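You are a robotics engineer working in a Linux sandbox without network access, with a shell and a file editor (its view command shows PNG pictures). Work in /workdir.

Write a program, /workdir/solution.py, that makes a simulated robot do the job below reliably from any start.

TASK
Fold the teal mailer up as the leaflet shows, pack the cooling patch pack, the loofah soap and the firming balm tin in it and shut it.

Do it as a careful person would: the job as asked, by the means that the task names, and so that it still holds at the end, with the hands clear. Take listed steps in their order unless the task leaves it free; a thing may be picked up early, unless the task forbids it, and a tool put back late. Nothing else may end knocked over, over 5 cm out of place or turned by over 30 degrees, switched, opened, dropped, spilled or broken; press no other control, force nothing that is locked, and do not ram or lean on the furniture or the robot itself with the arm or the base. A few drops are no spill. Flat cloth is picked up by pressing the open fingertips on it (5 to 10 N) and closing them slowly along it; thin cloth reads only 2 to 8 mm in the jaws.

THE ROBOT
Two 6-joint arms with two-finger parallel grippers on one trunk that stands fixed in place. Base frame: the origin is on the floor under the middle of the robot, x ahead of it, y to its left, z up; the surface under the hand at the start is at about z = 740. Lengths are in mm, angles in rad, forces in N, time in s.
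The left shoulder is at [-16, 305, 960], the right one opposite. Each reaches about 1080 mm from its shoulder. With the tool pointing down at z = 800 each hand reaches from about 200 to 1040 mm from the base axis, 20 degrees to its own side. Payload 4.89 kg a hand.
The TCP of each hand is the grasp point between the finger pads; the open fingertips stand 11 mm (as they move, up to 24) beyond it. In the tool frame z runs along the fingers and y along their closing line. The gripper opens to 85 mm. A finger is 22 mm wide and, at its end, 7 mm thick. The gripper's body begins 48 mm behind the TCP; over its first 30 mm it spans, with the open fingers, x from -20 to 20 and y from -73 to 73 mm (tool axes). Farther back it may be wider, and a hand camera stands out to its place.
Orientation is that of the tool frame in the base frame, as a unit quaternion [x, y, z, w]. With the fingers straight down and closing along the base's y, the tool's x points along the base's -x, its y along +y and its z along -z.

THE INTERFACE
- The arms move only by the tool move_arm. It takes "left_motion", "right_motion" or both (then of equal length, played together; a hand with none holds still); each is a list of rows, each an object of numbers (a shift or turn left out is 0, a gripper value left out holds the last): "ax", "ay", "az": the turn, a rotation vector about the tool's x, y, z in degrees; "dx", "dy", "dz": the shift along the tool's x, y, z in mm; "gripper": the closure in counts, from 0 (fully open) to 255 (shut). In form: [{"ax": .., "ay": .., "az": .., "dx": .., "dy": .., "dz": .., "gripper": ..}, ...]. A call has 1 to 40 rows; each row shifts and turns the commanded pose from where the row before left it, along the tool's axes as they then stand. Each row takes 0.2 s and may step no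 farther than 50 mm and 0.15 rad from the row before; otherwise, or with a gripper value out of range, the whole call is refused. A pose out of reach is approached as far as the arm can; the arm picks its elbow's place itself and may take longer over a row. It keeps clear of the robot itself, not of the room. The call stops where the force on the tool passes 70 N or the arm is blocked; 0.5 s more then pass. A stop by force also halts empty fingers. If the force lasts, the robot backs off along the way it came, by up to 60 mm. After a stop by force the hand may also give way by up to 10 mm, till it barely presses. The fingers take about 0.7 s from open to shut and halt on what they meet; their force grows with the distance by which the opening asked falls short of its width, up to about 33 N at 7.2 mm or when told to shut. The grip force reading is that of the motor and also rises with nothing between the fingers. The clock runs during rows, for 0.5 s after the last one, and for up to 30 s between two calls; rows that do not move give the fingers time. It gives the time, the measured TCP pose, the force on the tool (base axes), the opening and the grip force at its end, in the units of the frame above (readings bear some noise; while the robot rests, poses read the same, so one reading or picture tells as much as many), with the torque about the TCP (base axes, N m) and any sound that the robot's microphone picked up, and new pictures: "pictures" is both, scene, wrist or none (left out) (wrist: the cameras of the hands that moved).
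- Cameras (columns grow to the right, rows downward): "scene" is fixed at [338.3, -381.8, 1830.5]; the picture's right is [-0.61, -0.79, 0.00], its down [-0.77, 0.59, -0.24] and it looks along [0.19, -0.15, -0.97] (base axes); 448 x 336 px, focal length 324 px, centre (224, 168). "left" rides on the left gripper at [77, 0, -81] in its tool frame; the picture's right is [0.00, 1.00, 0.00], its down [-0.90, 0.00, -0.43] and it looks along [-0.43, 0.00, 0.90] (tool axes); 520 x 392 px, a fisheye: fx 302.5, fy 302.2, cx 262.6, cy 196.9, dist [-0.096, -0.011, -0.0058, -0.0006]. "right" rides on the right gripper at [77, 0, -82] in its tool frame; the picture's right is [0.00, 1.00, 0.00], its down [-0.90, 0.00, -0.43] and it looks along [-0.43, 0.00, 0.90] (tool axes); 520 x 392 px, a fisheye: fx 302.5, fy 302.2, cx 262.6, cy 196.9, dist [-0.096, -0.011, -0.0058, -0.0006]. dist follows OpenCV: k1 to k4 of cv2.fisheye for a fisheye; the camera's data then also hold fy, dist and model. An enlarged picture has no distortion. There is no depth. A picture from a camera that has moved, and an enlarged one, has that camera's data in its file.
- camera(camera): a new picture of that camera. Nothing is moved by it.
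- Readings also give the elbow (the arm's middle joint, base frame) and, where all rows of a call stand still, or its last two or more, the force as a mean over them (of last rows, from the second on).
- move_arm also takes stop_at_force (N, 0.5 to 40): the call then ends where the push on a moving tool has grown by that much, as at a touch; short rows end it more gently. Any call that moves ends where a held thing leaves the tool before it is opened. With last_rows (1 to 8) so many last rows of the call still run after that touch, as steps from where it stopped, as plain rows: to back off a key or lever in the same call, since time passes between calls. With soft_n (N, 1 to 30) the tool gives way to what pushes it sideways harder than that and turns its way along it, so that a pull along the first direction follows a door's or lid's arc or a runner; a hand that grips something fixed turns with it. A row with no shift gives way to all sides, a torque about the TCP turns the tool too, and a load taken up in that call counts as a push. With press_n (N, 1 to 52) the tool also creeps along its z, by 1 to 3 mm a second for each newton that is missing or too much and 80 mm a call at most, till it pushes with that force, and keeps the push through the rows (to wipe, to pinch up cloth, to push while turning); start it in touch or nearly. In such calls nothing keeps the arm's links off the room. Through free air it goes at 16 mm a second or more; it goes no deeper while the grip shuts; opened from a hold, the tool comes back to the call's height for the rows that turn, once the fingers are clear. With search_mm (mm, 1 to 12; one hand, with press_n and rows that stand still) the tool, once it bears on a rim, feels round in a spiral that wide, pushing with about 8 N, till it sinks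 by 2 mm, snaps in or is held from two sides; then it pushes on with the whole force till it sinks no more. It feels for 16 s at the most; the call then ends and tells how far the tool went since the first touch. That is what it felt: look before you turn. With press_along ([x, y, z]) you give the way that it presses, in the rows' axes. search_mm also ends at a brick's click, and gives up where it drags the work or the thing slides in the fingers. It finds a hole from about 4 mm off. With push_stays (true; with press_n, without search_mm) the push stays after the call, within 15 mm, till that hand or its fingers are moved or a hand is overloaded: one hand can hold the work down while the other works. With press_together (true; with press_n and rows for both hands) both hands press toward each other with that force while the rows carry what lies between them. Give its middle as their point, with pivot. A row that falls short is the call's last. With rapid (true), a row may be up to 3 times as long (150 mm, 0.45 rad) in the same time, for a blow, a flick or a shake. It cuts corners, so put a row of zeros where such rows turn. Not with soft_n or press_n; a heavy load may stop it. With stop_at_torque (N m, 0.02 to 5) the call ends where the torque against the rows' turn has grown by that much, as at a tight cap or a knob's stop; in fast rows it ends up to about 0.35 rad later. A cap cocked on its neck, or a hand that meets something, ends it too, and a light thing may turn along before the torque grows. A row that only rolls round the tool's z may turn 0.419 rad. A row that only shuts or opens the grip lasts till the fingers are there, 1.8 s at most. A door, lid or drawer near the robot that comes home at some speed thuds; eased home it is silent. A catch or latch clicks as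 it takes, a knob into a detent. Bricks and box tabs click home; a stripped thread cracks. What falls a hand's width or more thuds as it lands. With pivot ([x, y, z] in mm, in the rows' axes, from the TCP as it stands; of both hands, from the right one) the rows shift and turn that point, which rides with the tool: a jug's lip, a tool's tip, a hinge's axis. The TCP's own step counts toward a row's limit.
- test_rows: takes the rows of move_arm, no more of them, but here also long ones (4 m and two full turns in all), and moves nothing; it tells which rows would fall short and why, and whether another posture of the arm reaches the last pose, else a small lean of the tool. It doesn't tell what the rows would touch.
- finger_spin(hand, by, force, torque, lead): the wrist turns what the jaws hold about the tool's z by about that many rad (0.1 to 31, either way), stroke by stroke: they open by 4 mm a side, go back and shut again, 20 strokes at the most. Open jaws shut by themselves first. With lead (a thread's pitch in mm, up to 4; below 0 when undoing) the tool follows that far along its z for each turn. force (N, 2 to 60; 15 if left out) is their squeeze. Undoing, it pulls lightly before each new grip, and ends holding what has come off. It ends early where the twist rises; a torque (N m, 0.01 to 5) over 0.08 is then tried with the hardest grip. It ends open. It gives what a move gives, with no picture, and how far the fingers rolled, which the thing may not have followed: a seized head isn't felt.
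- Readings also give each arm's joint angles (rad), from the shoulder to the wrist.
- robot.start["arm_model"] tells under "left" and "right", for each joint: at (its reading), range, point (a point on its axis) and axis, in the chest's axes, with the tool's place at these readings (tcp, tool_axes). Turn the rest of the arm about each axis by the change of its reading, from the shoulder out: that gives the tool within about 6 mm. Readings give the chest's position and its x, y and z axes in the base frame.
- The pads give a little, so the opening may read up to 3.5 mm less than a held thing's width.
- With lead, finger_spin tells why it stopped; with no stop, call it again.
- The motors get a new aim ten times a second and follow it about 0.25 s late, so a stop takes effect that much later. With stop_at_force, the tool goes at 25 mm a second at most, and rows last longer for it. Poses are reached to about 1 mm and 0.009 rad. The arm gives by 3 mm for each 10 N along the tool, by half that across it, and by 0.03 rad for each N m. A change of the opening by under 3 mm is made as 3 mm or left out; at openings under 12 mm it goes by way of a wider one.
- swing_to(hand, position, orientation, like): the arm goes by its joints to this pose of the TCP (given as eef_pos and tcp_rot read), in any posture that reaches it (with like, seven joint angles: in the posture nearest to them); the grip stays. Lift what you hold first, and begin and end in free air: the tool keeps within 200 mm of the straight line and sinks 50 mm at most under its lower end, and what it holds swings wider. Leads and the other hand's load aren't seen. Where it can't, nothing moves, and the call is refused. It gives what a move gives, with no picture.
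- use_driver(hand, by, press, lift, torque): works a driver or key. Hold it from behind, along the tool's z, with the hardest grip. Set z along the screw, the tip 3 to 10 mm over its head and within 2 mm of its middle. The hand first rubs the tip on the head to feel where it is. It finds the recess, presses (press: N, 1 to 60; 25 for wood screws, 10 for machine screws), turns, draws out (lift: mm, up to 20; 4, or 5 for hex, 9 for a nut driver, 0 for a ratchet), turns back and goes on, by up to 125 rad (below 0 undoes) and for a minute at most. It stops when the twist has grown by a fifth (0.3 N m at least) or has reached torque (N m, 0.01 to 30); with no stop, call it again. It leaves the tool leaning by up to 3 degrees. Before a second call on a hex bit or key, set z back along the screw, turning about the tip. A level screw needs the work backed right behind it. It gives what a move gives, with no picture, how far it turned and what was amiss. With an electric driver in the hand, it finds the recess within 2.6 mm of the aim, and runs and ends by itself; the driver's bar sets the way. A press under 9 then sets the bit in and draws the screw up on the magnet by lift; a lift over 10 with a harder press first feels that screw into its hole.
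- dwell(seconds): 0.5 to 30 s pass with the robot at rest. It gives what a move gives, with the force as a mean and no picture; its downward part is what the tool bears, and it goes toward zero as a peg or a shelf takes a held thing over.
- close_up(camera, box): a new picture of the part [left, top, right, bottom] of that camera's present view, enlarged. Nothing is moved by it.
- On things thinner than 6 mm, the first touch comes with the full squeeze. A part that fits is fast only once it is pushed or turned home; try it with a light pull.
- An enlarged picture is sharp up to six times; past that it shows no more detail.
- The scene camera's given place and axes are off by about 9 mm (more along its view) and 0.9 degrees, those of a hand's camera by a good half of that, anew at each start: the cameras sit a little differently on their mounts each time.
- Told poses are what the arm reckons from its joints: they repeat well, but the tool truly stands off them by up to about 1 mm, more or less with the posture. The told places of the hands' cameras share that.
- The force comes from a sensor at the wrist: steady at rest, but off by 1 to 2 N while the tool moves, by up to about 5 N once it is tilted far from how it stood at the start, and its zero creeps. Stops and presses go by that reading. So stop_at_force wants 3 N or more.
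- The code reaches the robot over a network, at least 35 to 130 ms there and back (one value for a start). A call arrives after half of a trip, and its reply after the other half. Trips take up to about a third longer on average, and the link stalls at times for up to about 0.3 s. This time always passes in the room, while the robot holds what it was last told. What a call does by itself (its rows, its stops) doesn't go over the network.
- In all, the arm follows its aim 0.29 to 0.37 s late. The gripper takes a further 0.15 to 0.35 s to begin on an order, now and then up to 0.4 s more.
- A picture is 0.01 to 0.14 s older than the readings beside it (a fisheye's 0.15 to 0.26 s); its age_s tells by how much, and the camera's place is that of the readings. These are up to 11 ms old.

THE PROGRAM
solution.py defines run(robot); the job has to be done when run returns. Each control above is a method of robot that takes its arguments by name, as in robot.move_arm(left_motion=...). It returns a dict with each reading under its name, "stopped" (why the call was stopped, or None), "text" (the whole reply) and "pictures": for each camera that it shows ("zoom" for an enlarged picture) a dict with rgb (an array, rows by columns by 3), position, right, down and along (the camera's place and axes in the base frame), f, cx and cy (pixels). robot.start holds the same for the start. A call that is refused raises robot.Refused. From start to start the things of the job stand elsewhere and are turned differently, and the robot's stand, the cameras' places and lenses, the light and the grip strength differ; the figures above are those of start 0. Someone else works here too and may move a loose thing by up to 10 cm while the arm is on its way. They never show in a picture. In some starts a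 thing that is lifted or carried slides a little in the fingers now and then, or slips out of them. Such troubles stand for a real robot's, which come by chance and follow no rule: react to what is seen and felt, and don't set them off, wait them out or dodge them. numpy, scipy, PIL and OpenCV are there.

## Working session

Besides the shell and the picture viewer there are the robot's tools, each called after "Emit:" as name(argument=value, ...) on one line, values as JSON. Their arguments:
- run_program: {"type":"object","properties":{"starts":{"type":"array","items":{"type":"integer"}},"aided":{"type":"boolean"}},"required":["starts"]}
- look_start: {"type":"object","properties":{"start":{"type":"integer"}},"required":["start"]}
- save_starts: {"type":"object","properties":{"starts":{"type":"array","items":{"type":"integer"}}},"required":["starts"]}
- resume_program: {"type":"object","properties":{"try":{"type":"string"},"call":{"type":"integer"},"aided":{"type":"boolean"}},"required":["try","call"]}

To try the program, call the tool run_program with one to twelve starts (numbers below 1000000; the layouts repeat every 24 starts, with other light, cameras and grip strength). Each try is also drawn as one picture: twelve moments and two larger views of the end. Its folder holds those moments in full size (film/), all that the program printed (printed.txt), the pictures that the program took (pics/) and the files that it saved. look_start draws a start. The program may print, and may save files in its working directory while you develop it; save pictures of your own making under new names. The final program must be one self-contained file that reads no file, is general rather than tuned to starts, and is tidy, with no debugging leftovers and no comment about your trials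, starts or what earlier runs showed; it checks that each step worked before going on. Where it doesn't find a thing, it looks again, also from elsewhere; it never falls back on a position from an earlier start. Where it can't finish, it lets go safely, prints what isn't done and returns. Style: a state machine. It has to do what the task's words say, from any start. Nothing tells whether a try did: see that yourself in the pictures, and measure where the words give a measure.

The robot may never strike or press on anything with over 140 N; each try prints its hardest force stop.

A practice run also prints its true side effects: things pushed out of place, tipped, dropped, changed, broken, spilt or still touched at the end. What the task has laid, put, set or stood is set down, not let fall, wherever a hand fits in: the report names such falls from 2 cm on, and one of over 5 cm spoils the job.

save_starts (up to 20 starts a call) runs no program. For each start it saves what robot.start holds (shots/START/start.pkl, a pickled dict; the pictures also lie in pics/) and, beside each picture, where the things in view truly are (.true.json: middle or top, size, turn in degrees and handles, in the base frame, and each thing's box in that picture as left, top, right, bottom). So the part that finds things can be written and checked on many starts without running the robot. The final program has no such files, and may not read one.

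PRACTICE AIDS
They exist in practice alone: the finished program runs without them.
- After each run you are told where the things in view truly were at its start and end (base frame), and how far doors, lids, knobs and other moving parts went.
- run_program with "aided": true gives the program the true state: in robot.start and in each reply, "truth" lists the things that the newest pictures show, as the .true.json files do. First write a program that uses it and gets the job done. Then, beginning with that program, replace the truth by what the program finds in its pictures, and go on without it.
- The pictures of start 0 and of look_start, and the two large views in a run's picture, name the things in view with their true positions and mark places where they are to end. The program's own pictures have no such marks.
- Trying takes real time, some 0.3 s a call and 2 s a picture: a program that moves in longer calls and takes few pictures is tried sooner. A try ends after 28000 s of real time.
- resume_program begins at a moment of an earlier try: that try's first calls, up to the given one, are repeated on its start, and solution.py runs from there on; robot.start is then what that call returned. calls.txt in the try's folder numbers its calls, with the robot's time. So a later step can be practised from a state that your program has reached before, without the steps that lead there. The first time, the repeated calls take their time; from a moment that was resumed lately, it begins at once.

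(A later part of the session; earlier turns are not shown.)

Emit:
run_program(starts=[156,157,158,159,160,161,162,163,164,165,166,167])

```text
start 156: the program ran to its end; ended at 730 s after 334 calls; force stops 0; side effects: none; picture: runs/073_start156/film.png
truly, at the start (base frame, mm): teal mailer middle [765.0, -66.0, 741.0], turned -33.0 degrees; cooling patch pack middle [455.0, 241.0, 749.0], turned -4.0 degrees; teal mailer inside top [768.0, -63.0, 743.0], turned -33.0 degrees; loofah soap middle [705.0, 273.0, 750.0], turned -152.0 degrees; firming balm tin middle [936.0, -295.0, 749.0], turned 154.0 degrees; teal mailer left front ear middle [622.0, -77.0, 741.0], turned to -0.0 degrees (shut 90.0, open 0.0); teal mailer front wall middle [719.0, -139.0, 741.0], turned to 0.0 degrees (shut 90.0, open 0.0); teal mailer left outer wall middle [661.0, 0.0, 741.0], turned to -0.0 degrees (shut 90.0, open 0.0); teal mailer left wall top middle [632.0, 19.0, 741.0], turned to 0.0 degrees (shut 90.0, open 0.0); wiring chart middle [803.0, 422.0, 873.0], turned 135.0 degrees; teal mailer left inner wall middle [604.0, 37.0, 741.0], turned to 0.0 degrees (shut 90.0, open 0.0); teal mailer left lid wing middle [771.0, 136.0, 741.0], turned to 0.0 degrees (shut 90.0, open 0.0); teal mailer left back ear middle [715.0, 68.0, 741.0], turned to 0.0 degrees (shut 90.0, open 0.0); teal mailer right front ear middle [816.0, -201.0, 741.0], turned to -0.0 degrees (shut 90.0, open 0.0); teal mailer lid middle [858.0, 79.0, 741.0], turned to -0.0 degrees (shut 90.0, open 0.0); teal mailer tuck flap middle [902.0, 148.0, 741.0], turned to -0.0 degrees (shut 90.0, open 0.0)
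truly, at the end (base frame, mm): teal mailer right wall top middle [700.0, -92.0, 802.0], turned to 93.1 degrees (shut 90.0, open 0.0); teal mailer left wall top middle [641.0, 78.0, 802.0], turned to 93.7 degrees (shut 90.0, open 0.0); teal mailer right lid wing middle [698.0, -84.0, 778.0], turned to 89.1 degrees (shut 90.0, open 0.0); teal mailer left lid wing middle [644.0, 71.0, 778.0], turned to 89.0 degrees (shut 90.0, open 0.0); teal mailer right outer wall middle [701.0, -95.0, 772.0], turned to 89.6 degrees (shut 90.0, open 0.0); teal mailer left outer wall middle [640.0, 82.0, 772.0], turned to 89.6 degrees (shut 90.0, open 0.0); teal mailer right inner wall middle [699.0, -88.0, 772.0], turned to 86.2 degrees (shut 90.0, open 0.0); teal mailer left inner wall middle [642.0, 75.0, 772.0], turned to 85.6 degrees (shut 90.0, open 0.0); teal mailer lid middle [671.0, -7.0, 800.0], turned to 91.2 degrees (shut 90.0, open 0.0); teal mailer front wall middle [617.0, -25.0, 772.0], turned to 89.2 degrees (shut 90.0, open 0.0); teal mailer tuck flap middle [620.0, -24.0, 771.0], turned to 88.3 degrees (shut 90.0, open 0.0); teal mailer back wall middle [723.0, 12.0, 772.0], turned to 91.1 degrees (shut 90.0, open 0.0); wiring chart middle [803.0, 422.0, 873.0], turned 135.0 degrees
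truly, parts that move: teal mailer left front ear turns from 90 (shut) to 0 (open) degrees: -0 at the start, -12.4 to 137.7 on the way, 89.5 at the end; teal mailer front wall turns from 90 (shut) to 0 (open) degrees: 0 at the start, -3.3 to 140.8 on the way, 89.2 at the end; teal mailer left outer wall turns from 90 (shut) to 0 (open) degrees: -0 at the start, -0 to 90.4 on the way, 89.6 at the end; teal mailer left wall top turns from 90 (shut) to 0 (open) degrees: 0 at the start, 0 to 99.1 on the way, 93.7 at the end; teal mailer left inner wall turns from 90 (shut) to 0 (open) degrees: 0 at the start, 0 to 107.6 on the way, 85.6 at the end; teal mailer left lid wing turns from 90 (shut) to 0 (open) degrees: 0 at the start, -1.4 to 154.9 on the way, 89 at the end; teal mailer left back ear turns from 90 (shut) to 0 (open) degrees: 0 at the start, -11.3 to 134.7 on the way, 89.5 at the end; teal mailer right front ear turns from 90 (shut) to 0 (open) degrees: -0 at the start, -12.4 to 141.7 on the way, 89.5 at the end
The mailer is folded, packed and shut.

start 157: the program ran to its end; ended at 789 s after 339 calls; force stops 0; side effects: none; picture: runs/073_start157/film.png
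truly, at the start (base frame, mm): teal mailer middle [424.0, -511.0, 741.0], turned -86.0 degrees; cooling patch pack middle [495.0, -95.0, 749.0], turned -27.0 degrees; teal mailer inside top [428.0, -511.0, 743.0], turned -86.0 degrees; loofah soap middle [635.0, -227.0, 750.0], turned -107.0 degrees; firming balm tin middle [524.0, -818.0, 749.0], turned 52.0 degrees; teal mailer right back ear middle [519.0, -619.0, 741.0], turned to 0.0 degrees (shut 90.0, open 0.0); teal mailer right outer wall middle [434.0, -635.0, 741.0], turned to -0.0 degrees (shut 90.0, open 0.0); teal mailer right wall top middle [437.0, -669.0, 741.0], turned to 0.0 degrees (shut 90.0, open 0.0); teal mailer right inner wall middle [439.0, -702.0, 741.0], turned to 0.0 degrees (shut 90.0, open 0.0); teal mailer back wall middle [511.0, -504.0, 741.0], turned to -0.0 degrees (shut 90.0, open 0.0); teal mailer right lid wing middle [605.0, -602.0, 741.0], turned to 0.0 degrees (shut 90.0, open 0.0); teal mailer right front ear middle [348.0, -632.0, 741.0], turned to -0.0 degrees (shut 90.0, open 0.0); teal mailer lid middle [596.0, -498.0, 741.0], turned to -0.0 degrees (shut 90.0, open 0.0); teal mailer front wall middle [338.0, -518.0, 741.0], turned to -0.0 degrees (shut 90.0, open 0.0); teal mailer tuck flap middle [678.0, -491.0, 741.0], turned to -0.0 degrees (shut 90.0, open 0.0); teal mailer left back ear middle [501.0, -390.0, 741.0], turned to 0.0 degrees (shut 90.0, open 0.0)
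truly, at the end (base frame, mm): teal mailer left wall top middle [533.0, 16.0, 802.0], turned to 92.8 degrees (shut 90.0, open 0.0); teal mailer right wall top middle [529.0, -165.0, 802.0], turned to 92.8 degrees (shut 90.0, open 0.0); teal mailer left lid wing middle [533.0, 8.0, 778.0], turned to 89.0 degrees (shut 90.0, open 0.0); teal mailer right lid wing middle [530.0, -157.0, 778.0], turned to 89.0 degrees (shut 90.0, open 0.0); teal mailer left outer wall middle [533.0, 19.0, 772.0], turned to 89.6 degrees (shut 90.0, open 0.0); teal mailer right outer wall middle [529.0, -168.0, 772.0], turned to 89.6 degrees (shut 90.0, open 0.0); teal mailer left inner wall middle [533.0, 12.0, 772.0], turned to 86.5 degrees (shut 90.0, open 0.0); teal mailer right inner wall middle [529.0, -161.0, 772.0], turned to 86.5 degrees (shut 90.0, open 0.0); teal mailer lid middle [531.0, -74.0, 800.0], turned to 91.2 degrees (shut 90.0, open 0.0); teal mailer front wall middle [474.0, -73.0, 772.0], turned to 89.2 degrees (shut 90.0, open 0.0); teal mailer tuck flap middle [477.0, -73.0, 771.0], turned to 88.4 degrees (shut 90.0, open 0.0); teal mailer back wall middle [587.0, -76.0, 772.0], turned to 91.2 degrees (shut 90.0, open 0.0); wiring chart middle [866.0, -170.0, 873.0], turned 90.0 degrees
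truly, parts that move: teal mailer right back ear turns from 90 (shut) to 0 (open) degrees: 0 at the start, -15.6 to 138.4 on the way, 89.5 at the end; teal mailer right outer wall turns from 90 (shut) to 0 (open) degrees: -0 at the start, -0 to 90.4 on the way, 89.6 at the end; teal mailer right wall top turns from 90 (shut) to 0 (open) degrees: 0 at the start, -0.6 to 94 on the way, 92.8 at the end; teal mailer right inner wall turns from 90 (shut) to 0 (open) degrees: 0 at the start, 0 to 114.8 on the way, 86.5 at the end; teal mailer back wall turns from 90 (shut) to 0 (open) degrees: -0 at the start, -0.4 to 143.3 on the way, 91.2 at the end; teal mailer right lid wing turns from 90 (shut) to 0 (open) degrees: 0 at the start, -1.9 to 158.9 on the way, 89 at the end; teal mailer right front ear turns from 90 (shut) to 0 (open) degrees: -0 at the start, -11.4 to 140.1 on the way, 89.5 at the end; teal mailer lid turns from 90 (shut) to 0 (open) degrees: -0 at the start, -10.3 to 91.2 on the way, 91.2 at the end
Setback while trying to slide the blank to the table's edge: the fingertip caught on something
Setback while trying to slide the blank to the table's edge: the fingertip caught on something
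The mailer is folded, packed and shut.

start 158: the program ran to its end; ended at 794 s after 344 calls; force stops 0; side effects: none; picture: runs/073_start158/film.png
truly, at the start (base frame, mm): teal mailer middle [728.0, 155.0, 741.0], turned -70.0 degrees; cooling patch pack middle [485.0, 367.0, 749.0], turned -17.0 degrees; teal mailer inside top [732.0, 156.0, 743.0], turned -70.0 degrees; loofah soap middle [550.0, 263.0, 750.0], turned -144.0 degrees; firming balm tin middle [932.0, -126.0, 749.0], turned 159.0 degrees; teal mailer right front ear middle [687.0, 17.0, 741.0], turned to -0.0 degrees (shut 90.0, open 0.0); teal mailer left inner wall middle [662.0, 334.0, 741.0], turned to 0.0 degrees (shut 90.0, open 0.0); teal mailer left front ear middle [608.0, 233.0, 741.0], turned to -0.0 degrees (shut 90.0, open 0.0); teal mailer front wall middle [646.0, 125.0, 741.0], turned to 0.0 degrees (shut 90.0, open 0.0); teal mailer left wall top middle [673.0, 303.0, 741.0], turned to 0.0 degrees (shut 90.0, open 0.0); teal mailer left outer wall middle [685.0, 271.0, 741.0], turned to -0.0 degrees (shut 90.0, open 0.0); teal mailer right wall top middle [783.0, 7.0, 741.0], turned to 0.0 degrees (shut 90.0, open 0.0); teal mailer right inner wall middle [794.0, -25.0, 741.0], turned to 0.0 degrees (shut 90.0, open 0.0); teal mailer right outer wall middle [771.0, 38.0, 741.0], turned to -0.0 degrees (shut 90.0, open 0.0); teal mailer left back ear middle [768.0, 292.0, 741.0], turned to 0.0 degrees (shut 90.0, open 0.0); teal mailer right back ear middle [848.0, 77.0, 741.0], turned to 0.0 degrees (shut 90.0, open 0.0)
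truly, at the end (base frame, mm): teal mailer right wall top middle [732.0, 81.0, 802.0], turned to 92.8 degrees (shut 90.0, open 0.0); teal mailer left wall top middle [697.0, 258.0, 802.0], turned to 93.2 degrees (shut 90.0, open 0.0); teal mailer right lid wing middle [731.0, 89.0, 778.0], turned to 89.4 degrees (shut 90.0, open 0.0); teal mailer left lid wing middle [699.0, 250.0, 778.0], turned to 89.9 degrees (shut 90.0, open 0.0); teal mailer right outer wall middle [732.0, 78.0, 772.0], turned to 89.6 degrees (shut 90.0, open 0.0); teal mailer left outer wall middle [697.0, 262.0, 772.0], turned to 89.6 degrees (shut 90.0, open 0.0); teal mailer right inner wall middle [731.0, 85.0, 772.0], turned to 86.6 degrees (shut 90.0, open 0.0); teal mailer left inner wall middle [698.0, 255.0, 772.0], turned to 86.1 degrees (shut 90.0, open 0.0); teal mailer lid middle [715.0, 170.0, 801.0], turned to 90.8 degrees (shut 90.0, open 0.0); teal mailer tuck flap middle [662.0, 159.0, 772.0], turned to 88.8 degrees (shut 90.0, open 0.0); teal mailer front wall middle [659.0, 159.0, 772.0], turned to 89.2 degrees (shut 90.0, open 0.0); teal mailer back wall middle [769.0, 180.0, 772.0], turned to 91.2 degrees (shut 90.0, open 0.0); wiring chart middle [839.0, 598.0, 873.0], turned 135.0 degrees
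truly, parts that move: teal mailer right front ear turns from 90 (shut) to 0 (open) degrees: -0 at the start, -16.4 to 139.6 on the way, 89.5 at the end; teal mailer left inner wall turns from 90 (shut) to 0 (open) degrees: 0 at the start, 0 to 108.5 on the way, 86.1 at the end; teal mailer left front ear turns from 90 (shut) to 0 (open) degrees: -0 at the start, -16.4 to 138.2 on the way, 89.5 at the end; teal mailer front wall turns from 90 (shut) to 0 (open) degrees: 0 at the start, -3.3 to 142.3 on the way, 89.2 at the end; teal mailer left wall top turns from 90 (shut) to 0 (open) degrees: 0 at the start, 0 to 99.2 on the way, 93.2 at the end; teal mailer left outer wall turns from 90 (shut) to 0 (open) degrees: -0 at the start, -0 to 90.4 on the way, 89.6 at the end; teal mailer right wall top turns from 90 (shut) to 0 (open) degrees: 0 at the start, -0.5 to 94 on the way, 92.8 at the end; teal mailer right inner wall turns from 90 (shut) to 0 (open) degrees: 0 at the start, 0 to 120.9 on the way, 86.6 at the end
Setback while trying to clear the way for the blank: the loofah soap doesn't sit square in the jaws
Setback while trying to clear the way for the blank: the loofah soap lies elsewhere now
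The mailer is folded, packed and shut.

start 159: the program ran to its end; ended at 816 s after 350 calls; force stops 0; side effects: none; picture: runs/073_start159/film.png
truly, at the start (base frame, mm): teal mailer middle [589.0, -471.0, 741.0], turned 60.0 degrees; cooling patch pack middle [565.0, -60.0, 749.0], turned 27.0 degrees; teal mailer inside top [586.0, -469.0, 743.0], turned 60.0 degrees; loofah soap middle [780.0, -309.0, 750.0], turned 60.0 degrees; firming balm tin middle [681.0, -840.0, 749.0], turned -39.0 degrees; teal mailer left back ear middle [457.0, -527.0, 741.0], turned to 0.0 degrees (shut 90.0, open 0.0); teal mailer left outer wall middle [527.0, -578.0, 741.0], turned to -0.0 degrees (shut 90.0, open 0.0); teal mailer left wall top middle [509.0, -607.0, 741.0], turned to 0.0 degrees (shut 90.0, open 0.0); teal mailer left lid wing middle [387.0, -474.0, 741.0], turned to 0.0 degrees (shut 90.0, open 0.0); teal mailer left inner wall middle [493.0, -636.0, 741.0], turned to 0.0 degrees (shut 90.0, open 0.0); teal mailer back wall middle [514.0, -427.0, 741.0], turned to -0.0 degrees (shut 90.0, open 0.0); teal mailer lid middle [440.0, -384.0, 741.0], turned to -0.0 degrees (shut 90.0, open 0.0); teal mailer left front ear middle [605.0, -614.0, 741.0], turned to -0.0 degrees (shut 90.0, open 0.0); teal mailer front wall middle [664.0, -515.0, 741.0], turned to 0.0 degrees (shut 90.0, open 0.0); teal mailer tuck flap middle [370.0, -343.0, 741.0], turned to -0.0 degrees (shut 90.0, open 0.0); teal mailer right back ear middle [573.0, -329.0, 741.0], turned to 0.0 degrees (shut 90.0, open 0.0)
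truly, at the end (base frame, mm): teal mailer right wall top middle [533.0, -142.0, 802.0], turned to 92.9 degrees (shut 90.0, open 0.0); teal mailer left wall top middle [538.0, 39.0, 802.0], turned to 93.2 degrees (shut 90.0, open 0.0); teal mailer right lid wing middle [534.0, -134.0, 778.0], turned to 89.0 degrees (shut 90.0, open 0.0); teal mailer left lid wing middle [539.0, 31.0, 778.0], turned to 89.2 degrees (shut 90.0, open 0.0); teal mailer right outer wall middle [533.0, -145.0, 772.0], turned to 89.6 degrees (shut 90.0, open 0.0); teal mailer left outer wall middle [538.0, 42.0, 772.0], turned to 89.6 degrees (shut 90.0, open 0.0); teal mailer right inner wall middle [534.0, -138.0, 772.0], turned to 86.4 degrees (shut 90.0, open 0.0); teal mailer left inner wall middle [538.0, 35.0, 772.0], turned to 86.1 degrees (shut 90.0, open 0.0); teal mailer lid middle [536.0, -51.0, 800.0], turned to 91.2 degrees (shut 90.0, open 0.0); teal mailer front wall middle [479.0, -50.0, 772.0], turned to 89.3 degrees (shut 90.0, open 0.0); teal mailer tuck flap middle [482.0, -50.0, 771.0], turned to 88.3 degrees (shut 90.0, open 0.0); teal mailer back wall middle [592.0, -53.0, 772.0], turned to 91.1 degrees (shut 90.0, open 0.0)
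truly, parts that move: teal mailer left back ear turns from 90 (shut) to 0 (open) degrees: 0 at the start, -11.6 to 137.7 on the way, 89.5 at the end; teal mailer left outer wall turns from 90 (shut) to 0 (open) degrees: -0 at the start, -0 to 90.4 on the way, 89.6 at the end; teal mailer left wall top turns from 90 (shut) to 0 (open) degrees: 0 at the start, 0 to 98.7 on the way, 93.2 at the end; teal mailer left lid wing turns from 90 (shut) to 0 (open) degrees: 0 at the start, -1.5 to 155.7 on the way, 89.2 at the end; teal mailer left inner wall turns from 90 (shut) to 0 (open) degrees: 0 at the start, 0 to 105.1 on the way, 86.1 at the end; teal mailer back wall turns from 90 (shut) to 0 (open) degrees: -0 at the start, -0.3 to 141.7 on the way, 91.1 at the end; teal mailer lid turns from 90 (shut) to 0 (open) degrees: -0 at the start, -11 to 91.3 on the way, 91.2 at the end; teal mailer left front ear turns from 90 (shut) to 0 (open) degrees: -0 at the start, -11.8 to 137.5 on the way, 89.5 at the end
Setback while trying to slide the blank to the table's edge: the fingertip caught on something
The mailer is folded, packed and shut.

start 160: the program ran to its end; ended at 833 s after 377 calls; force stops 0; side effects: none; picture: runs/073_start160/film.png
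truly, at the start (base frame, mm): teal mailer middle [422.0, -469.0, 741.0], turned -105.0 degrees; cooling patch pack middle [651.0, -184.0, 749.0], turned 11.0 degrees; teal mailer inside top [426.0, -470.0, 743.0], turned -105.0 degrees; loofah soap middle [595.0, -306.0, 750.0], turned 142.0 degrees; firming balm tin middle [567.0, -816.0, 749.0], turned -162.0 degrees; teal mailer back wall middle [507.0, -492.0, 741.0], turned to -0.0 degrees (shut 90.0, open 0.0); teal mailer front wall middle [339.0, -446.0, 741.0], turned to 0.0 degrees (shut 90.0, open 0.0); teal mailer right outer wall middle [390.0, -589.0, 741.0], turned to -0.0 degrees (shut 90.0, open 0.0); teal mailer right back ear middle [475.0, -602.0, 741.0], turned to 0.0 degrees (shut 90.0, open 0.0); teal mailer left outer wall middle [455.0, -349.0, 741.0], turned to -0.0 degrees (shut 90.0, open 0.0); teal mailer left back ear middle [535.0, -381.0, 741.0], turned to 0.0 degrees (shut 90.0, open 0.0); teal mailer lid middle [589.0, -514.0, 741.0], turned to -0.0 degrees (shut 90.0, open 0.0); teal mailer right front ear middle [310.0, -557.0, 741.0], turned to -0.0 degrees (shut 90.0, open 0.0); teal mailer right wall top middle [381.0, -621.0, 741.0], turned to 0.0 degrees (shut 90.0, open 0.0); teal mailer left front ear middle [370.0, -336.0, 741.0], turned to -0.0 degrees (shut 90.0, open 0.0); teal mailer left wall top middle [464.0, -317.0, 741.0], turned to 0.0 degrees (shut 90.0, open 0.0)
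truly, at the end (base frame, mm): teal mailer right wall top middle [533.0, -168.0, 802.0], turned to 92.9 degrees (shut 90.0, open 0.0); teal mailer left wall top middle [538.0, 13.0, 802.0], turned to 93.7 degrees (shut 90.0, open 0.0); teal mailer right lid wing middle [534.0, -160.0, 778.0], turned to 89.0 degrees (shut 90.0, open 0.0); teal mailer left lid wing middle [538.0, 4.0, 778.0], turned to 91.0 degrees (shut 90.0, open 0.0); teal mailer right outer wall middle [532.0, -171.0, 772.0], turned to 89.6 degrees (shut 90.0, open 0.0); teal mailer left outer wall middle [538.0, 16.0, 772.0], turned to 89.6 degrees (shut 90.0, open 0.0); teal mailer right inner wall middle [533.0, -164.0, 772.0], turned to 86.5 degrees (shut 90.0, open 0.0); teal mailer left inner wall middle [538.0, 9.0, 772.0], turned to 85.6 degrees (shut 90.0, open 0.0); teal mailer lid middle [536.0, -77.0, 800.0], turned to 91.3 degrees (shut 90.0, open 0.0); teal mailer front wall middle [478.0, -76.0, 772.0], turned to 89.3 degrees (shut 90.0, open 0.0); teal mailer tuck flap middle [481.0, -76.0, 771.0], turned to 88.2 degrees (shut 90.0, open 0.0); teal mailer back wall middle [591.0, -79.0, 772.0], turned to 91.0 degrees (shut 90.0, open 0.0); wiring chart middle [866.0, -170.0, 873.0], turned 90.0 degrees
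truly, parts that move: teal mailer back wall turns from 90 (shut) to 0 (open) degrees: -0 at the start, -0.4 to 144.2 on the way, 91 at the end; teal mailer front wall turns from 90 (shut) to 0 (open) degrees: 0 at the start, -3.2 to 140.1 on the way, 89.3 at the end; teal mailer right outer wall turns from 90 (shut) to 0 (open) degrees: -0 at the start, -0 to 90.4 on the way, 89.6 at the end; teal mailer right back ear turns from 90 (shut) to 0 (open) degrees: 0 at the start, -17.9 to 139.6 on the way, 89.5 at the end; teal mailer left outer wall turns from 90 (shut) to 0 (open) degrees: -0 at the start, -0 to 90.4 on the way, 89.6 at the end; teal mailer left back ear turns from 90 (shut) to 0 (open) degrees: 0 at the start, -17.9 to 138.6 on the way, 89.5 at the end; teal mailer lid turns from 90 (shut) to 0 (open) degrees: -0 at the start, -10.7 to 91.3 on the way, 91.3 at the end; teal mailer right front ear turns from 90 (shut) to 0 (open) degrees: -0 at the start, -10.9 to 138.9 on the way, 89.5 at the end
Setback while trying to slide the blank to the table's edge: the fingertip caught on something
Setback while trying to slide the blank to the table's edge: the fingertip caught on something
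Setback while trying to pack the goods: stopped in row 6 (right hand): the held thing left the tool; the commanded pose is now the measured one
Setback while trying to pack the goods: the loofah soap lies elsewhere now
The mailer is folded, packed and shut.

start 161: the program ran to its end; ended at 807 s after 344 calls; force stops 0; side effects: none; picture: runs/073_start161/film.png
truly, at the start (base frame, mm): teal mailer middle [784.0, 70.0, 741.0], turned -131.0 degrees; cooling patch pack middle [743.0, 294.0, 749.0], turned -175.0 degrees; teal mailer inside top [787.0, 67.0, 743.0], turned -131.0 degrees; loofah soap middle [602.0, 255.0, 750.0], turned 46.0 degrees; firming balm tin middle [1016.0, -178.0, 749.0], turned 106.0 degrees; wiring chart middle [874.0, 492.0, 873.0], turned 135.0 degrees; teal mailer right inner wall middle [659.0, -75.0, 741.0], turned to -0.0 degrees (shut 90.0, open 0.0); teal mailer left front ear middle [794.0, 213.0, 741.0], turned to -0.0 degrees (shut 90.0, open 0.0); teal mailer right wall top middle [681.0, -50.0, 741.0], turned to -0.0 degrees (shut 90.0, open 0.0); teal mailer right outer wall middle [703.0, -24.0, 741.0], turned to -0.0 degrees (shut 90.0, open 0.0); teal mailer right back ear middle [774.0, -73.0, 741.0], turned to 0.0 degrees (shut 90.0, open 0.0); teal mailer front wall middle [718.0, 126.0, 741.0], turned to 0.0 degrees (shut 90.0, open 0.0); teal mailer right front ear middle [644.0, 39.0, 741.0], turned to -0.0 degrees (shut 90.0, open 0.0); teal mailer right lid wing middle [847.0, -122.0, 741.0], turned to 0.0 degrees (shut 90.0, open 0.0); teal mailer left wall top middle [887.0, 189.0, 741.0], turned to 0.0 degrees (shut 90.0, open 0.0); teal mailer left inner wall middle [908.0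, 215.0, 741.0], turned to 0.0 degrees (shut 90.0, open 0.0)
truly, at the end (base frame, mm): teal mailer left wall top middle [648.0, 187.0, 802.0], turned to 92.9 degrees (shut 90.0, open 0.0); teal mailer right wall top middle [706.0, 16.0, 802.0], turned to 93.2 degrees (shut 90.0, open 0.0); teal mailer left lid wing middle [651.0, 180.0, 778.0], turned to 89.1 degrees (shut 90.0, open 0.0); teal mailer right lid wing middle [704.0, 25.0, 778.0], turned to 91.7 degrees (shut 90.0, open 0.0); teal mailer left outer wall middle [647.0, 190.0, 772.0], turned to 89.6 degrees (shut 90.0, open 0.0); teal mailer right outer wall middle [707.0, 13.0, 772.0], turned to 89.6 degrees (shut 90.0, open 0.0); teal mailer left inner wall middle [649.0, 183.0, 772.0], turned to 86.5 degrees (shut 90.0, open 0.0); teal mailer right inner wall middle [705.0, 20.0, 772.0], turned to 86.1 degrees (shut 90.0, open 0.0); teal mailer lid middle [677.0, 102.0, 800.0], turned to 91.2 degrees (shut 90.0, open 0.0); teal mailer front wall middle [623.0, 83.0, 772.0], turned to 89.2 degrees (shut 90.0, open 0.0); teal mailer tuck flap middle [626.0, 84.0, 771.0], turned to 88.3 degrees (shut 90.0, open 0.0); teal mailer back wall middle [730.0, 119.0, 772.0], turned to 91.1 degrees (shut 90.0, open 0.0); wiring chart middle [874.0, 492.0, 873.0], turned 135.0 degrees
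truly, parts that move: teal mailer right inner wall turns from 90 (shut) to 0 (open) degrees: -0 at the start, -0 to 113.9 on the way, 86.1 at the end; teal mailer left front ear turns from 90 (shut) to 0 (open) degrees: -0 at the start, -11.4 to 142.5 on the way, 89.5 at the end; teal mailer right wall top turns from 90 (shut) to 0 (open) degrees: -0 at the start, -0.6 to 94.4 on the way, 93.2 at the end; teal mailer right outer wall turns from 90 (shut) to 0 (open) degrees: -0 at the start, -0 to 90.4 on the way, 89.6 at the end; teal mailer right back ear turns from 90 (shut) to 0 (open) degrees: 0 at the start, -12.8 to 138.6 on the way, 89.5 at the end; teal mailer front wall turns from 90 (shut) to 0 (open) degrees: 0 at the start, -3.3 to 140.4 on the way, 89.2 at the end; teal mailer right front ear turns from 90 (shut) to 0 (open) degrees: -0 at the start, -11.4 to 141.2 on the way, 89.5 at the end; teal mailer right lid wing turns from 90 (shut) to 0 (open) degrees: 0 at the start, -1.5 to 159.6 on the way, 91.7 at the end
The mailer is folded, packed and shut.

start 162: the program ran to its end; ended at 825 s after 359 calls; force stops 0; side effects: none; picture: runs/073_start162/film.png
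truly, at the start (base frame, mm): teal mailer middle [585.0, -526.0, 741.0], turned 70.0 degrees; cooling patch pack middle [519.0, -245.0, 749.0], turned -15.0 degrees; teal mailer inside top [581.0, -525.0, 743.0], turned 70.0 degrees; loofah soap middle [531.0, -136.0, 750.0], turned -62.0 degrees; firming balm tin middle [437.0, -781.0, 749.0], turned -175.0 degrees; teal mailer lid middle [423.0, -467.0, 741.0], turned to -0.0 degrees (shut 90.0, open 0.0); teal mailer back wall middle [503.0, -496.0, 741.0], turned to -0.0 degrees (shut 90.0, open 0.0); teal mailer tuck flap middle [347.0, -438.0, 741.0], turned to -0.0 degrees (shut 90.0, open 0.0); teal mailer left lid wing middle [387.0, -564.0, 741.0], turned to 0.0 degrees (shut 90.0, open 0.0); teal mailer right lid wing middle [459.0, -368.0, 741.0], turned to 0.0 degrees (shut 90.0, open 0.0); teal mailer left back ear middle [465.0, -605.0, 741.0], turned to 0.0 degrees (shut 90.0, open 0.0); teal mailer right back ear middle [545.0, -389.0, 741.0], turned to 0.0 degrees (shut 90.0, open 0.0); teal mailer left outer wall middle [542.0, -643.0, 741.0], turned to -0.0 degrees (shut 90.0, open 0.0); teal mailer right outer wall middle [628.0, -410.0, 741.0], turned to -0.0 degrees (shut 90.0, open 0.0); teal mailer left wall top middle [530.0, -675.0, 741.0], turned to 0.0 degrees (shut 90.0, open 0.0); teal mailer right wall top middle [640.0, -378.0, 741.0], turned to 0.0 degrees (shut 90.0, open 0.0)
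truly, at the end (base frame, mm): teal mailer left wall top middle [540.0, 13.0, 802.0], turned to 93.7 degrees (shut 90.0, open 0.0); teal mailer right wall top middle [531.0, -167.0, 802.0], turned to 93.1 degrees (shut 90.0, open 0.0); teal mailer left lid wing middle [541.0, 5.0, 778.0], turned to 90.3 degrees (shut 90.0, open 0.0); teal mailer right lid wing middle [532.0, -159.0, 778.0], turned to 89.1 degrees (shut 90.0, open 0.0); teal mailer left outer wall middle [540.0, 16.0, 772.0], turned to 89.6 degrees (shut 90.0, open 0.0); teal mailer right outer wall middle [531.0, -170.0, 772.0], turned to 89.6 degrees (shut 90.0, open 0.0); teal mailer left inner wall middle [540.0, 9.0, 772.0], turned to 85.6 degrees (shut 90.0, open 0.0); teal mailer right inner wall middle [531.0, -163.0, 772.0], turned to 86.2 degrees (shut 90.0, open 0.0); teal mailer lid middle [536.0, -77.0, 800.0], turned to 91.4 degrees (shut 90.0, open 0.0); teal mailer front wall middle [479.0, -74.0, 772.0], turned to 89.4 degrees (shut 90.0, open 0.0); teal mailer tuck flap middle [482.0, -74.0, 771.0], turned to 88.1 degrees (shut 90.0, open 0.0); teal mailer back wall middle [592.0, -80.0, 772.0], turned to 91.0 degrees (shut 90.0, open 0.0); wiring chart middle [866.0, -170.0, 873.0], turned 90.0 degrees
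truly, parts that move: teal mailer lid turns from 90 (shut) to 0 (open) degrees: -0 at the start, -11.1 to 91.4 on the way, 91.4 at the end; teal mailer back wall turns from 90 (shut) to 0 (open) degrees: -0 at the start, -0.4 to 143.2 on the way, 91 at the end; teal mailer tuck flap turns from 90 (shut) to 0 (open) degrees: -0 at the start, -0 to 116.2 on the way, 88.1 at the end; teal mailer left lid wing turns from 90 (shut) to 0 (open) degrees: 0 at the start, -1.5 to 156.5 on the way, 90.3 at the end; teal mailer right lid wing turns from 90 (shut) to 0 (open) degrees: 0 at the start, -2 to 155.3 on the way, 89.1 at the end; teal mailer left back ear turns from 90 (shut) to 0 (open) degrees: 0 at the start, -15.6 to 137.5 on the way, 89.5 at the end; teal mailer right back ear turns from 90 (shut) to 0 (open) degrees: 0 at the start, -15.6 to 137.8 on the way, 89.5 at the end; teal mailer left outer wall turns from 90 (shut) to 0 (open) degrees: -0 at the start, -0 to 90.4 on the way, 89.6 at the end
Setback while trying to slide the blank to the table's edge: the fingertip caught on something
The mailer is folded, packed and shut.

start 163: the program ran to its end; ended at 479 s after 211 calls; force stops 0; side effects: none; picture: runs/073_start163/film.png
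truly, at the start (base frame, mm): teal mailer middle [512.0, -515.0, 741.0], turned -66.0 degrees; cooling patch pack middle [452.0, -87.0, 749.0], turned -67.0 degrees; teal mailer inside top [515.0, -514.0, 743.0], turned -66.0 degrees; loofah soap middle [468.0, -189.0, 750.0], turned -172.0 degrees; firming balm tin middle [450.0, -908.0, 749.0], turned 109.0 degrees; teal mailer left front ear middle [387.0, -444.0, 741.0], turned to -0.0 degrees (shut 90.0, open 0.0); teal mailer front wall middle [432.0, -550.0, 741.0], turned to 0.0 degrees (shut 90.0, open 0.0); teal mailer left outer wall middle [462.0, -402.0, 741.0], turned to -0.0 degrees (shut 90.0, open 0.0); teal mailer left wall top middle [448.0, -371.0, 741.0], turned to 0.0 degrees (shut 90.0, open 0.0); teal mailer left inner wall middle [435.0, -340.0, 741.0], turned to 0.0 degrees (shut 90.0, open 0.0); teal mailer left back ear middle [544.0, -376.0, 741.0], turned to 0.0 degrees (shut 90.0, open 0.0); teal mailer right front ear middle [479.0, -655.0, 741.0], turned to -0.0 degrees (shut 90.0, open 0.0); teal mailer back wall middle [592.0, -480.0, 741.0], turned to -0.0 degrees (shut 90.0, open 0.0); teal mailer right outer wall middle [561.0, -629.0, 741.0], turned to -0.0 degrees (shut 90.0, open 0.0); teal mailer right wall top middle [575.0, -660.0, 741.0], turned to 0.0 degrees (shut 90.0, open 0.0); teal mailer left lid wing middle [628.0, -350.0, 741.0], turned to 0.0 degrees (shut 90.0, open 0.0)
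truly, at the end (base frame, mm): teal mailer middle [522.0, -35.0, 741.0], turned -90.0 degrees; cooling patch pack middle [420.0, -776.0, 749.0], turned 136.0 degrees; teal mailer inside top [526.0, -35.0, 743.0], turned -90.0 degrees; loofah soap middle [660.0, -803.0, 750.0], turned 148.0 degrees; firming balm tin middle [450.0, -908.0, 749.0], turned 109.0 degrees; teal mailer tuck flap middle [631.0, -36.0, 932.0], turned to 1.1 degrees (shut 90.0, open 0.0); teal mailer lid middle [610.0, -36.0, 853.0], turned to 0.1 degrees (shut 90.0, open 0.0); teal mailer front wall middle [461.0, -35.0, 771.0], turned to 81.1 degrees (shut 90.0, open 0.0); teal mailer right lid wing middle [609.0, -140.0, 854.0], turned to -0.0 degrees (shut 90.0, open 0.0); teal mailer left lid wing middle [610.0, 69.0, 854.0], turned to 0.0 degrees (shut 90.0, open 0.0); teal mailer left front ear middle [486.0, 60.0, 774.0], turned to 77.9 degrees (shut 90.0, open 0.0); teal mailer right front ear middle [459.0, -150.0, 770.0], turned to -4.9 degrees (shut 90.0, open 0.0); teal mailer left back ear middle [563.0, 60.0, 776.0], turned to 78.0 degrees (shut 90.0, open 0.0); teal mailer back wall middle [587.0, -36.0, 771.0], turned to 74.6 degrees (shut 90.0, open 0.0); teal mailer right back ear middle [587.0, -150.0, 770.0], turned to -0.8 degrees (shut 90.0, open 0.0); teal mailer right outer wall middle [522.0, -159.0, 742.0], turned to 0.2 degrees (shut 90.0, open 0.0)
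truly, parts that move: teal mailer left front ear turns from 90 (shut) to 0 (open) degrees: -0 at the start, -16.7 to 138.1 on the way, 77.9 at the end; teal mailer front wall turns from 90 (shut) to 0 (open) degrees: 0 at the start, -3.3 to 142.4 on the way, 81.1 at the end; teal mailer left outer wall turns from 90 (shut) to 0 (open) degrees: -0 at the start, -7.5 to 0.3 on the way, 0.2 at the end; teal mailer left wall top turns from 90 (shut) to 0 (open) degrees: 0 at the start, -0.1 to 0 on the way, -0.1 at the end; teal mailer left inner wall turns from 90 (shut) to 0 (open) degrees: 0 at the start, 0 to 0 on the way, -0 at the end; teal mailer left back ear turns from 90 (shut) to 0 (open) degrees: 0 at the start, -14.6 to 138.7 on the way, 78 at the end; teal mailer right front ear turns from 90 (shut) to 0 (open) degrees: -0 at the start, -16.7 to -0 on the way, -4.9 at the end; teal mailer back wall turns from 90 (shut) to 0 (open) degrees: -0 at the start, -0.4 to 143 on the way, 74.6 at the end
Setback while trying to slide the blank to the table's edge: the fingertip caught on something
Not done: move the mailer clear of the table's edge; fold the four ears in; roll both sides over till they lock; pack the goods; fold the lid's wings in; bend the flap; shut the lid

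start 164: the program ran to its end; ended at 739 s after 324 calls; force stops 0; side effects: none; picture: runs/073_start164/film.png
truly, at the start (base frame, mm): teal mailer middle [708.0, 155.0, 741.0], turned -76.0 degrees; cooling patch pack middle [510.0, 482.0, 749.0], turned 136.0 degrees; teal mailer inside top [712.0, 156.0, 743.0], turned -76.0 degrees; loofah soap middle [578.0, 360.0, 750.0], turned -87.0 degrees; firming balm tin middle [884.0, -3.0, 749.0], turned -6.0 degrees; teal mailer right front ear middle [652.0, 23.0, 741.0], turned to -0.0 degrees (shut 90.0, open 0.0); teal mailer left front ear middle [597.0, 246.0, 741.0], turned to -0.0 degrees (shut 90.0, open 0.0); teal mailer left inner wall middle [663.0, 340.0, 741.0], turned to 0.0 degrees (shut 90.0, open 0.0); teal mailer left wall top middle [670.0, 308.0, 741.0], turned to 0.0 degrees (shut 90.0, open 0.0); teal mailer left outer wall middle [678.0, 275.0, 741.0], turned to -0.0 degrees (shut 90.0, open 0.0); teal mailer right inner wall middle [753.0, -31.0, 741.0], turned to 0.0 degrees (shut 90.0, open 0.0); teal mailer right wall top middle [745.0, 1.0, 741.0], turned to 0.0 degrees (shut 90.0, open 0.0); teal mailer right outer wall middle [737.0, 34.0, 741.0], turned to -0.0 degrees (shut 90.0, open 0.0); teal mailer front wall middle [623.0, 134.0, 741.0], turned to 0.0 degrees (shut 90.0, open 0.0); teal mailer left back ear middle [764.0, 286.0, 741.0], turned to 0.0 degrees (shut 90.0, open 0.0); teal mailer right back ear middle [818.0, 63.0, 741.0], turned to 0.0 degrees (shut 90.0, open 0.0)
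truly, at the end (base frame, mm): teal mailer left wall top middle [698.0, 249.0, 802.0], turned to 93.0 degrees (shut 90.0, open 0.0); teal mailer right wall top middle [739.0, 74.0, 802.0], turned to 92.8 degrees (shut 90.0, open 0.0); teal mailer left lid wing middle [700.0, 242.0, 778.0], turned to 89.2 degrees (shut 90.0, open 0.0); teal mailer right lid wing middle [738.0, 81.0, 778.0], turned to 89.1 degrees (shut 90.0, open 0.0); teal mailer left outer wall middle [697.0, 253.0, 772.0], turned to 89.6 degrees (shut 90.0, open 0.0); teal mailer right outer wall middle [739.0, 70.0, 772.0], turned to 89.6 degrees (shut 90.0, open 0.0); teal mailer left inner wall middle [699.0, 246.0, 772.0], turned to 86.3 degrees (shut 90.0, open 0.0); teal mailer right inner wall middle [738.0, 77.0, 772.0], turned to 86.5 degrees (shut 90.0, open 0.0); teal mailer lid middle [719.0, 162.0, 800.0], turned to 91.2 degrees (shut 90.0, open 0.0); teal mailer front wall middle [663.0, 149.0, 772.0], turned to 89.2 degrees (shut 90.0, open 0.0); teal mailer tuck flap middle [666.0, 149.0, 771.0], turned to 88.3 degrees (shut 90.0, open 0.0); teal mailer back wall middle [773.0, 174.0, 772.0], turned to 91.1 degrees (shut 90.0, open 0.0); wiring chart middle [803.0, 634.0, 873.0], turned 135.0 degrees
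truly, parts that move: teal mailer right front ear turns from 90 (shut) to 0 (open) degrees: -0 at the start, -10.7 to 140 on the way, 89.5 at the end; teal mailer left front ear turns from 90 (shut) to 0 (open) degrees: -0 at the start, -10.7 to 140.7 on the way, 89.5 at the end; teal mailer left inner wall turns from 90 (shut) to 0 (open) degrees: 0 at the start, 0 to 108.1 on the way, 86.3 at the end; teal mailer left wall top turns from 90 (shut) to 0 (open) degrees: 0 at the start, 0 to 98.8 on the way, 93 at the end; teal mailer left outer wall turns from 90 (shut) to 0 (open) degrees: -0 at the start, -0 to 90.4 on the way, 89.6 at the end; teal mailer right inner wall turns from 90 (shut) to 0 (open) degrees: 0 at the start, 0 to 115.6 on the way, 86.5 at the end; teal mailer right wall top turns from 90 (shut) to 0 (open) degrees: 0 at the start, -0.5 to 94 on the way, 92.8 at the end; teal mailer right outer wall turns from 90 (shut) to 0 (open) degrees: -0 at the start, -0 to 90.4 on the way, 89.6 at the end
The mailer is folded, packed and shut.

start 165: the program ran to its end; ended at 728 s after 325 calls; force stops 0; side effects: none; picture: runs/073_start165/film.png
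truly, at the start (base frame, mm): teal mailer middle [746.0, -112.0, 741.0], turned -59.0 degrees; cooling patch pack middle [556.0, 95.0, 749.0], turned -152.0 degrees; teal mailer inside top [750.0, -110.0, 743.0], turned -59.0 degrees; loofah soap middle [518.0, 277.0, 750.0], turned -155.0 degrees; firming balm tin middle [971.0, -377.0, 749.0], turned -145.0 degrees; teal mailer front wall middle [672.0, -157.0, 741.0], turned to 0.0 degrees (shut 90.0, open 0.0); teal mailer right front ear middle [733.0, -255.0, 741.0], turned to -0.0 degrees (shut 90.0, open 0.0); teal mailer left front ear middle [613.0, -59.0, 741.0], turned to -0.0 degrees (shut 90.0, open 0.0); wiring chart middle [768.0, 386.0, 873.0], turned 135.0 degrees; teal mailer left inner wall middle [646.0, 51.0, 741.0], turned to 0.0 degrees (shut 90.0, open 0.0); teal mailer right outer wall middle [811.0, -218.0, 741.0], turned to -0.0 degrees (shut 90.0, open 0.0); teal mailer right wall top middle [829.0, -247.0, 741.0], turned to 0.0 degrees (shut 90.0, open 0.0); teal mailer left outer wall middle [681.0, -6.0, 741.0], turned to -0.0 degrees (shut 90.0, open 0.0); teal mailer left wall top middle [664.0, 22.0, 741.0], turned to 0.0 degrees (shut 90.0, open 0.0); teal mailer right inner wall middle [846.0, -275.0, 741.0], turned to 0.0 degrees (shut 90.0, open 0.0); teal mailer left back ear middle [759.0, 31.0, 741.0], turned to 0.0 degrees (shut 90.0, open 0.0)
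truly, at the end (base frame, mm): teal mailer left wall top middle [629.0, 12.0, 802.0], turned to 92.8 degrees (shut 90.0, open 0.0); teal mailer right wall top middle [695.0, -156.0, 802.0], turned to 93.6 degrees (shut 90.0, open 0.0); teal mailer left lid wing middle [633.0, 5.0, 778.0], turned to 89.2 degrees (shut 90.0, open 0.0); teal mailer right lid wing middle [692.0, -148.0, 778.0], turned to 90.1 degrees (shut 90.0, open 0.0); teal mailer left outer wall middle [628.0, 15.0, 772.0], turned to 89.6 degrees (shut 90.0, open 0.0); teal mailer right outer wall middle [696.0, -159.0, 772.0], turned to 89.6 degrees (shut 90.0, open 0.0); teal mailer left inner wall middle [631.0, 8.0, 772.0], turned to 86.5 degrees (shut 90.0, open 0.0); teal mailer right inner wall middle [693.0, -153.0, 772.0], turned to 85.7 degrees (shut 90.0, open 0.0); teal mailer lid middle [662.0, -72.0, 800.0], turned to 91.2 degrees (shut 90.0, open 0.0); teal mailer front wall middle [609.0, -93.0, 772.0], turned to 89.2 degrees (shut 90.0, open 0.0); teal mailer tuck flap middle [612.0, -92.0, 771.0], turned to 88.4 degrees (shut 90.0, open 0.0); teal mailer back wall middle [714.0, -52.0, 772.0], turned to 91.1 degrees (shut 90.0, open 0.0); wiring chart middle [768.0, 386.0, 873.0], turned 135.0 degrees
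truly, parts that move: teal mailer front wall turns from 90 (shut) to 0 (open) degrees: 0 at the start, -3.2 to 139.5 on the way, 89.2 at the end; teal mailer right front ear turns from 90 (shut) to 0 (open) degrees: -0 at the start, -9.6 to 139.1 on the way, 89.5 at the end; teal mailer left front ear turns from 90 (shut) to 0 (open) degrees: -0 at the start, -9.6 to 141.5 on the way, 89.5 at the end; teal mailer left inner wall turns from 90 (shut) to 0 (open) degrees: 0 at the start, 0 to 109.4 on the way, 86.5 at the end; teal mailer right outer wall turns from 90 (shut) to 0 (open) degrees: -0 at the start, -0.1 to 90.4 on the way, 89.6 at the end; teal mailer right wall top turns from 90 (shut) to 0 (open) degrees: 0 at the start, -0.6 to 94.9 on the way, 93.6 at the end; teal mailer left outer wall turns from 90 (shut) to 0 (open) degrees: -0 at the start, -0.1 to 90.4 on the way, 89.6 at the end; teal mailer left wall top turns from 90 (shut) to 0 (open) degrees: 0 at the start, 0 to 99 on the way, 92.8 at the end
The mailer is folded, packed and shut.

start 166: the program ran to its end; ended at 746 s after 323 calls; force stops 0; side effects: none; picture: runs/073_start166/film.png
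truly, at the start (base frame, mm): teal mailer middle [718.0, -169.0, 741.0], turned -76.0 degrees; cooling patch pack middle [580.0, 169.0, 749.0], turned -128.0 degrees; teal mailer inside top [722.0, -168.0, 743.0], turned -76.0 degrees; loofah soap middle [531.0, 261.0, 750.0], turned 32.0 degrees; firming balm tin middle [967.0, -461.0, 749.0], turned 41.0 degrees; wiring chart middle [768.0, 386.0, 873.0], turned 135.0 degrees; teal mailer right front ear middle [662.0, -301.0, 741.0], turned to -0.0 degrees (shut 90.0, open 0.0); teal mailer left inner wall middle [673.0, 17.0, 741.0], turned to 0.0 degrees (shut 90.0, open 0.0); teal mailer right wall top middle [756.0, -322.0, 741.0], turned to 0.0 degrees (shut 90.0, open 0.0); teal mailer right outer wall middle [748.0, -289.0, 741.0], turned to -0.0 degrees (shut 90.0, open 0.0); teal mailer right inner wall middle [764.0, -354.0, 741.0], turned to 0.0 degrees (shut 90.0, open 0.0); teal mailer front wall middle [634.0, -190.0, 741.0], turned to 0.0 degrees (shut 90.0, open 0.0); teal mailer left wall top middle [680.0, -16.0, 741.0], turned to 0.0 degrees (shut 90.0, open 0.0); teal mailer right back ear middle [829.0, -260.0, 741.0], turned to 0.0 degrees (shut 90.0, open 0.0); teal mailer left outer wall middle [689.0, -48.0, 741.0], turned to -0.0 degrees (shut 90.0, open 0.0); teal mailer left front ear middle [608.0, -78.0, 741.0], turned to -0.0 degrees (shut 90.0, open 0.0)
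truly, at the end (base frame, mm): teal mailer right wall top middle [687.0, -145.0, 802.0], turned to 93.6 degrees (shut 90.0, open 0.0); teal mailer left wall top middle [629.0, 26.0, 802.0], turned to 93.6 degrees (shut 90.0, open 0.0); teal mailer right lid wing middle [685.0, -136.0, 778.0], turned to 91.1 degrees (shut 90.0, open 0.0); teal mailer left lid wing middle [632.0, 19.0, 778.0], turned to 89.4 degrees (shut 90.0, open 0.0); teal mailer right outer wall middle [688.0, -148.0, 772.0], turned to 89.6 degrees (shut 90.0, open 0.0); teal mailer left outer wall middle [628.0, 29.0, 772.0], turned to 89.6 degrees (shut 90.0, open 0.0); teal mailer right inner wall middle [686.0, -141.0, 772.0], turned to 85.7 degrees (shut 90.0, open 0.0); teal mailer left inner wall middle [630.0, 23.0, 772.0], turned to 85.7 degrees (shut 90.0, open 0.0); teal mailer lid middle [659.0, -59.0, 800.0], turned to 91.2 degrees (shut 90.0, open 0.0); teal mailer front wall middle [604.0, -78.0, 772.0], turned to 89.2 degrees (shut 90.0, open 0.0); teal mailer tuck flap middle [607.0, -77.0, 771.0], turned to 88.4 degrees (shut 90.0, open 0.0); teal mailer back wall middle [711.0, -41.0, 772.0], turned to 91.2 degrees (shut 90.0, open 0.0); wiring chart middle [768.0, 386.0, 873.0], turned 135.0 degrees
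truly, parts that move: teal mailer right front ear turns from 90 (shut) to 0 (open) degrees: -0 at the start, -11.7 to 141.8 on the way, 89.5 at the end; teal mailer left inner wall turns from 90 (shut) to 0 (open) degrees: 0 at the start, 0 to 109.9 on the way, 85.7 at the end; teal mailer right wall top turns from 90 (shut) to 0 (open) degrees: 0 at the start, -0.6 to 95 on the way, 93.6 at the end; teal mailer right outer wall turns from 90 (shut) to 0 (open) degrees: -0 at the start, -0 to 90.4 on the way, 89.6 at the end; teal mailer right inner wall turns from 90 (shut) to 0 (open) degrees: 0 at the start, 0 to 122 on the way, 85.7 at the end; teal mailer front wall turns from 90 (shut) to 0 (open) degrees: 0 at the start, -3.2 to 140.5 on the way, 89.2 at the end; teal mailer left wall top turns from 90 (shut) to 0 (open) degrees: 0 at the start, 0 to 98.7 on the way, 93.6 at the end; teal mailer right back ear turns from 90 (shut) to 0 (open) degrees: 0 at the start, -9.3 to 139 on the way, 89.5 at the end
The mailer is folded, packed and shut.

start 167: the program ran to its end; ended at 782 s after 338 calls; force stops 0; side effects: none; picture: runs/073_start167/film.png
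truly, at the start (base frame, mm): teal mailer middle [568.0, -593.0, 741.0], turned 99.0 degrees; cooling patch pack middle [432.0, -248.0, 749.0], turned -3.0 degrees; teal mailer inside top [564.0, -594.0, 743.0], turned 99.0 degrees; loofah soap middle [525.0, -97.0, 750.0], turned 15.0 degrees; firming balm tin middle [482.0, -847.0, 749.0], turned 26.0 degrees; teal mailer right back ear middle [466.0, -492.0, 741.0], turned to 0.0 degrees (shut 90.0, open 0.0); teal mailer right lid wing middle [381.0, -516.0, 741.0], turned to 0.0 degrees (shut 90.0, open 0.0); teal mailer back wall middle [481.0, -606.0, 741.0], turned to -0.0 degrees (shut 90.0, open 0.0); teal mailer lid middle [397.0, -619.0, 741.0], turned to -0.0 degrees (shut 90.0, open 0.0); teal mailer right outer wall middle [549.0, -471.0, 741.0], turned to -0.0 degrees (shut 90.0, open 0.0); teal mailer right wall top middle [544.0, -437.0, 741.0], turned to 0.0 degrees (shut 90.0, open 0.0); teal mailer tuck flap middle [316.0, -631.0, 741.0], turned to -0.0 degrees (shut 90.0, open 0.0); teal mailer right inner wall middle [539.0, -404.0, 741.0], turned to 0.0 degrees (shut 90.0, open 0.0); teal mailer left lid wing middle [412.0, -722.0, 741.0], turned to 0.0 degrees (shut 90.0, open 0.0); teal mailer left back ear middle [500.0, -720.0, 741.0], turned to 0.0 degrees (shut 90.0, open 0.0); teal mailer right front ear middle [635.0, -467.0, 741.0], turned to -0.0 degrees (shut 90.0, open 0.0)
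truly, at the end (base frame, mm): teal mailer left wall top middle [536.0, 30.0, 802.0], turned to 93.7 degrees (shut 90.0, open 0.0); teal mailer right wall top middle [534.0, -150.0, 802.0], turned to 92.9 degrees (shut 90.0, open 0.0); teal mailer left lid wing middle [536.0, 21.0, 778.0], turned to 91.2 degrees (shut 90.0, open 0.0); teal mailer right lid wing middle [535.0, -142.0, 778.0], turned to 89.1 degrees (shut 90.0, open 0.0); teal mailer left outer wall middle [536.0, 33.0, 772.0], turned to 89.6 degrees (shut 90.0, open 0.0); teal mailer right outer wall middle [534.0, -154.0, 772.0], turned to 89.6 degrees (shut 90.0, open 0.0); teal mailer left inner wall middle [535.0, 26.0, 772.0], turned to 85.6 degrees (shut 90.0, open 0.0); teal mailer right inner wall middle [534.0, -146.0, 772.0], turned to 86.4 degrees (shut 90.0, open 0.0); teal mailer lid middle [535.0, -60.0, 801.0], turned to 91.0 degrees (shut 90.0, open 0.0); teal mailer tuck flap middle [481.0, -60.0, 771.0], turned to 88.5 degrees (shut 90.0, open 0.0); teal mailer front wall middle [478.0, -60.0, 772.0], turned to 89.3 degrees (shut 90.0, open 0.0); teal mailer back wall middle [591.0, -60.0, 772.0], turned to 91.0 degrees (shut 90.0, open 0.0); wiring chart middle [866.0, -170.0, 873.0], turned 90.0 degrees
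truly, parts that move: teal mailer right back ear turns from 90 (shut) to 0 (open) degrees: 0 at the start, -12.6 to 139.1 on the way, 89.5 at the end; teal mailer right lid wing turns from 90 (shut) to 0 (open) degrees: 0 at the start, -1.6 to 153.3 on the way, 89.1 at the end; teal mailer back wall turns from 90 (shut) to 0 (open) degrees: -0 at the start, -0.5 to 142.1 on the way, 91 at the end; teal mailer lid turns from 90 (shut) to 0 (open) degrees: -0 at the start, -10.8 to 91 on the way, 91 at the end; teal mailer right outer wall turns from 90 (shut) to 0 (open) degrees: -0 at the start, -0 to 90.4 on the way, 89.6 at the end; teal mailer right wall top turns from 90 (shut) to 0 (open) degrees: 0 at the start, -0.5 to 94.2 on the way, 92.9 at the end; teal mailer tuck flap turns from 90 (shut) to 0 (open) degrees: -0 at the start, -0 to 118.4 on the way, 88.5 at the end; teal mailer right inner wall turns from 90 (shut) to 0 (open) degrees: 0 at the start, 0 to 116.1 on the way, 86.4 at the end
The mailer is folded, packed and shut.
```

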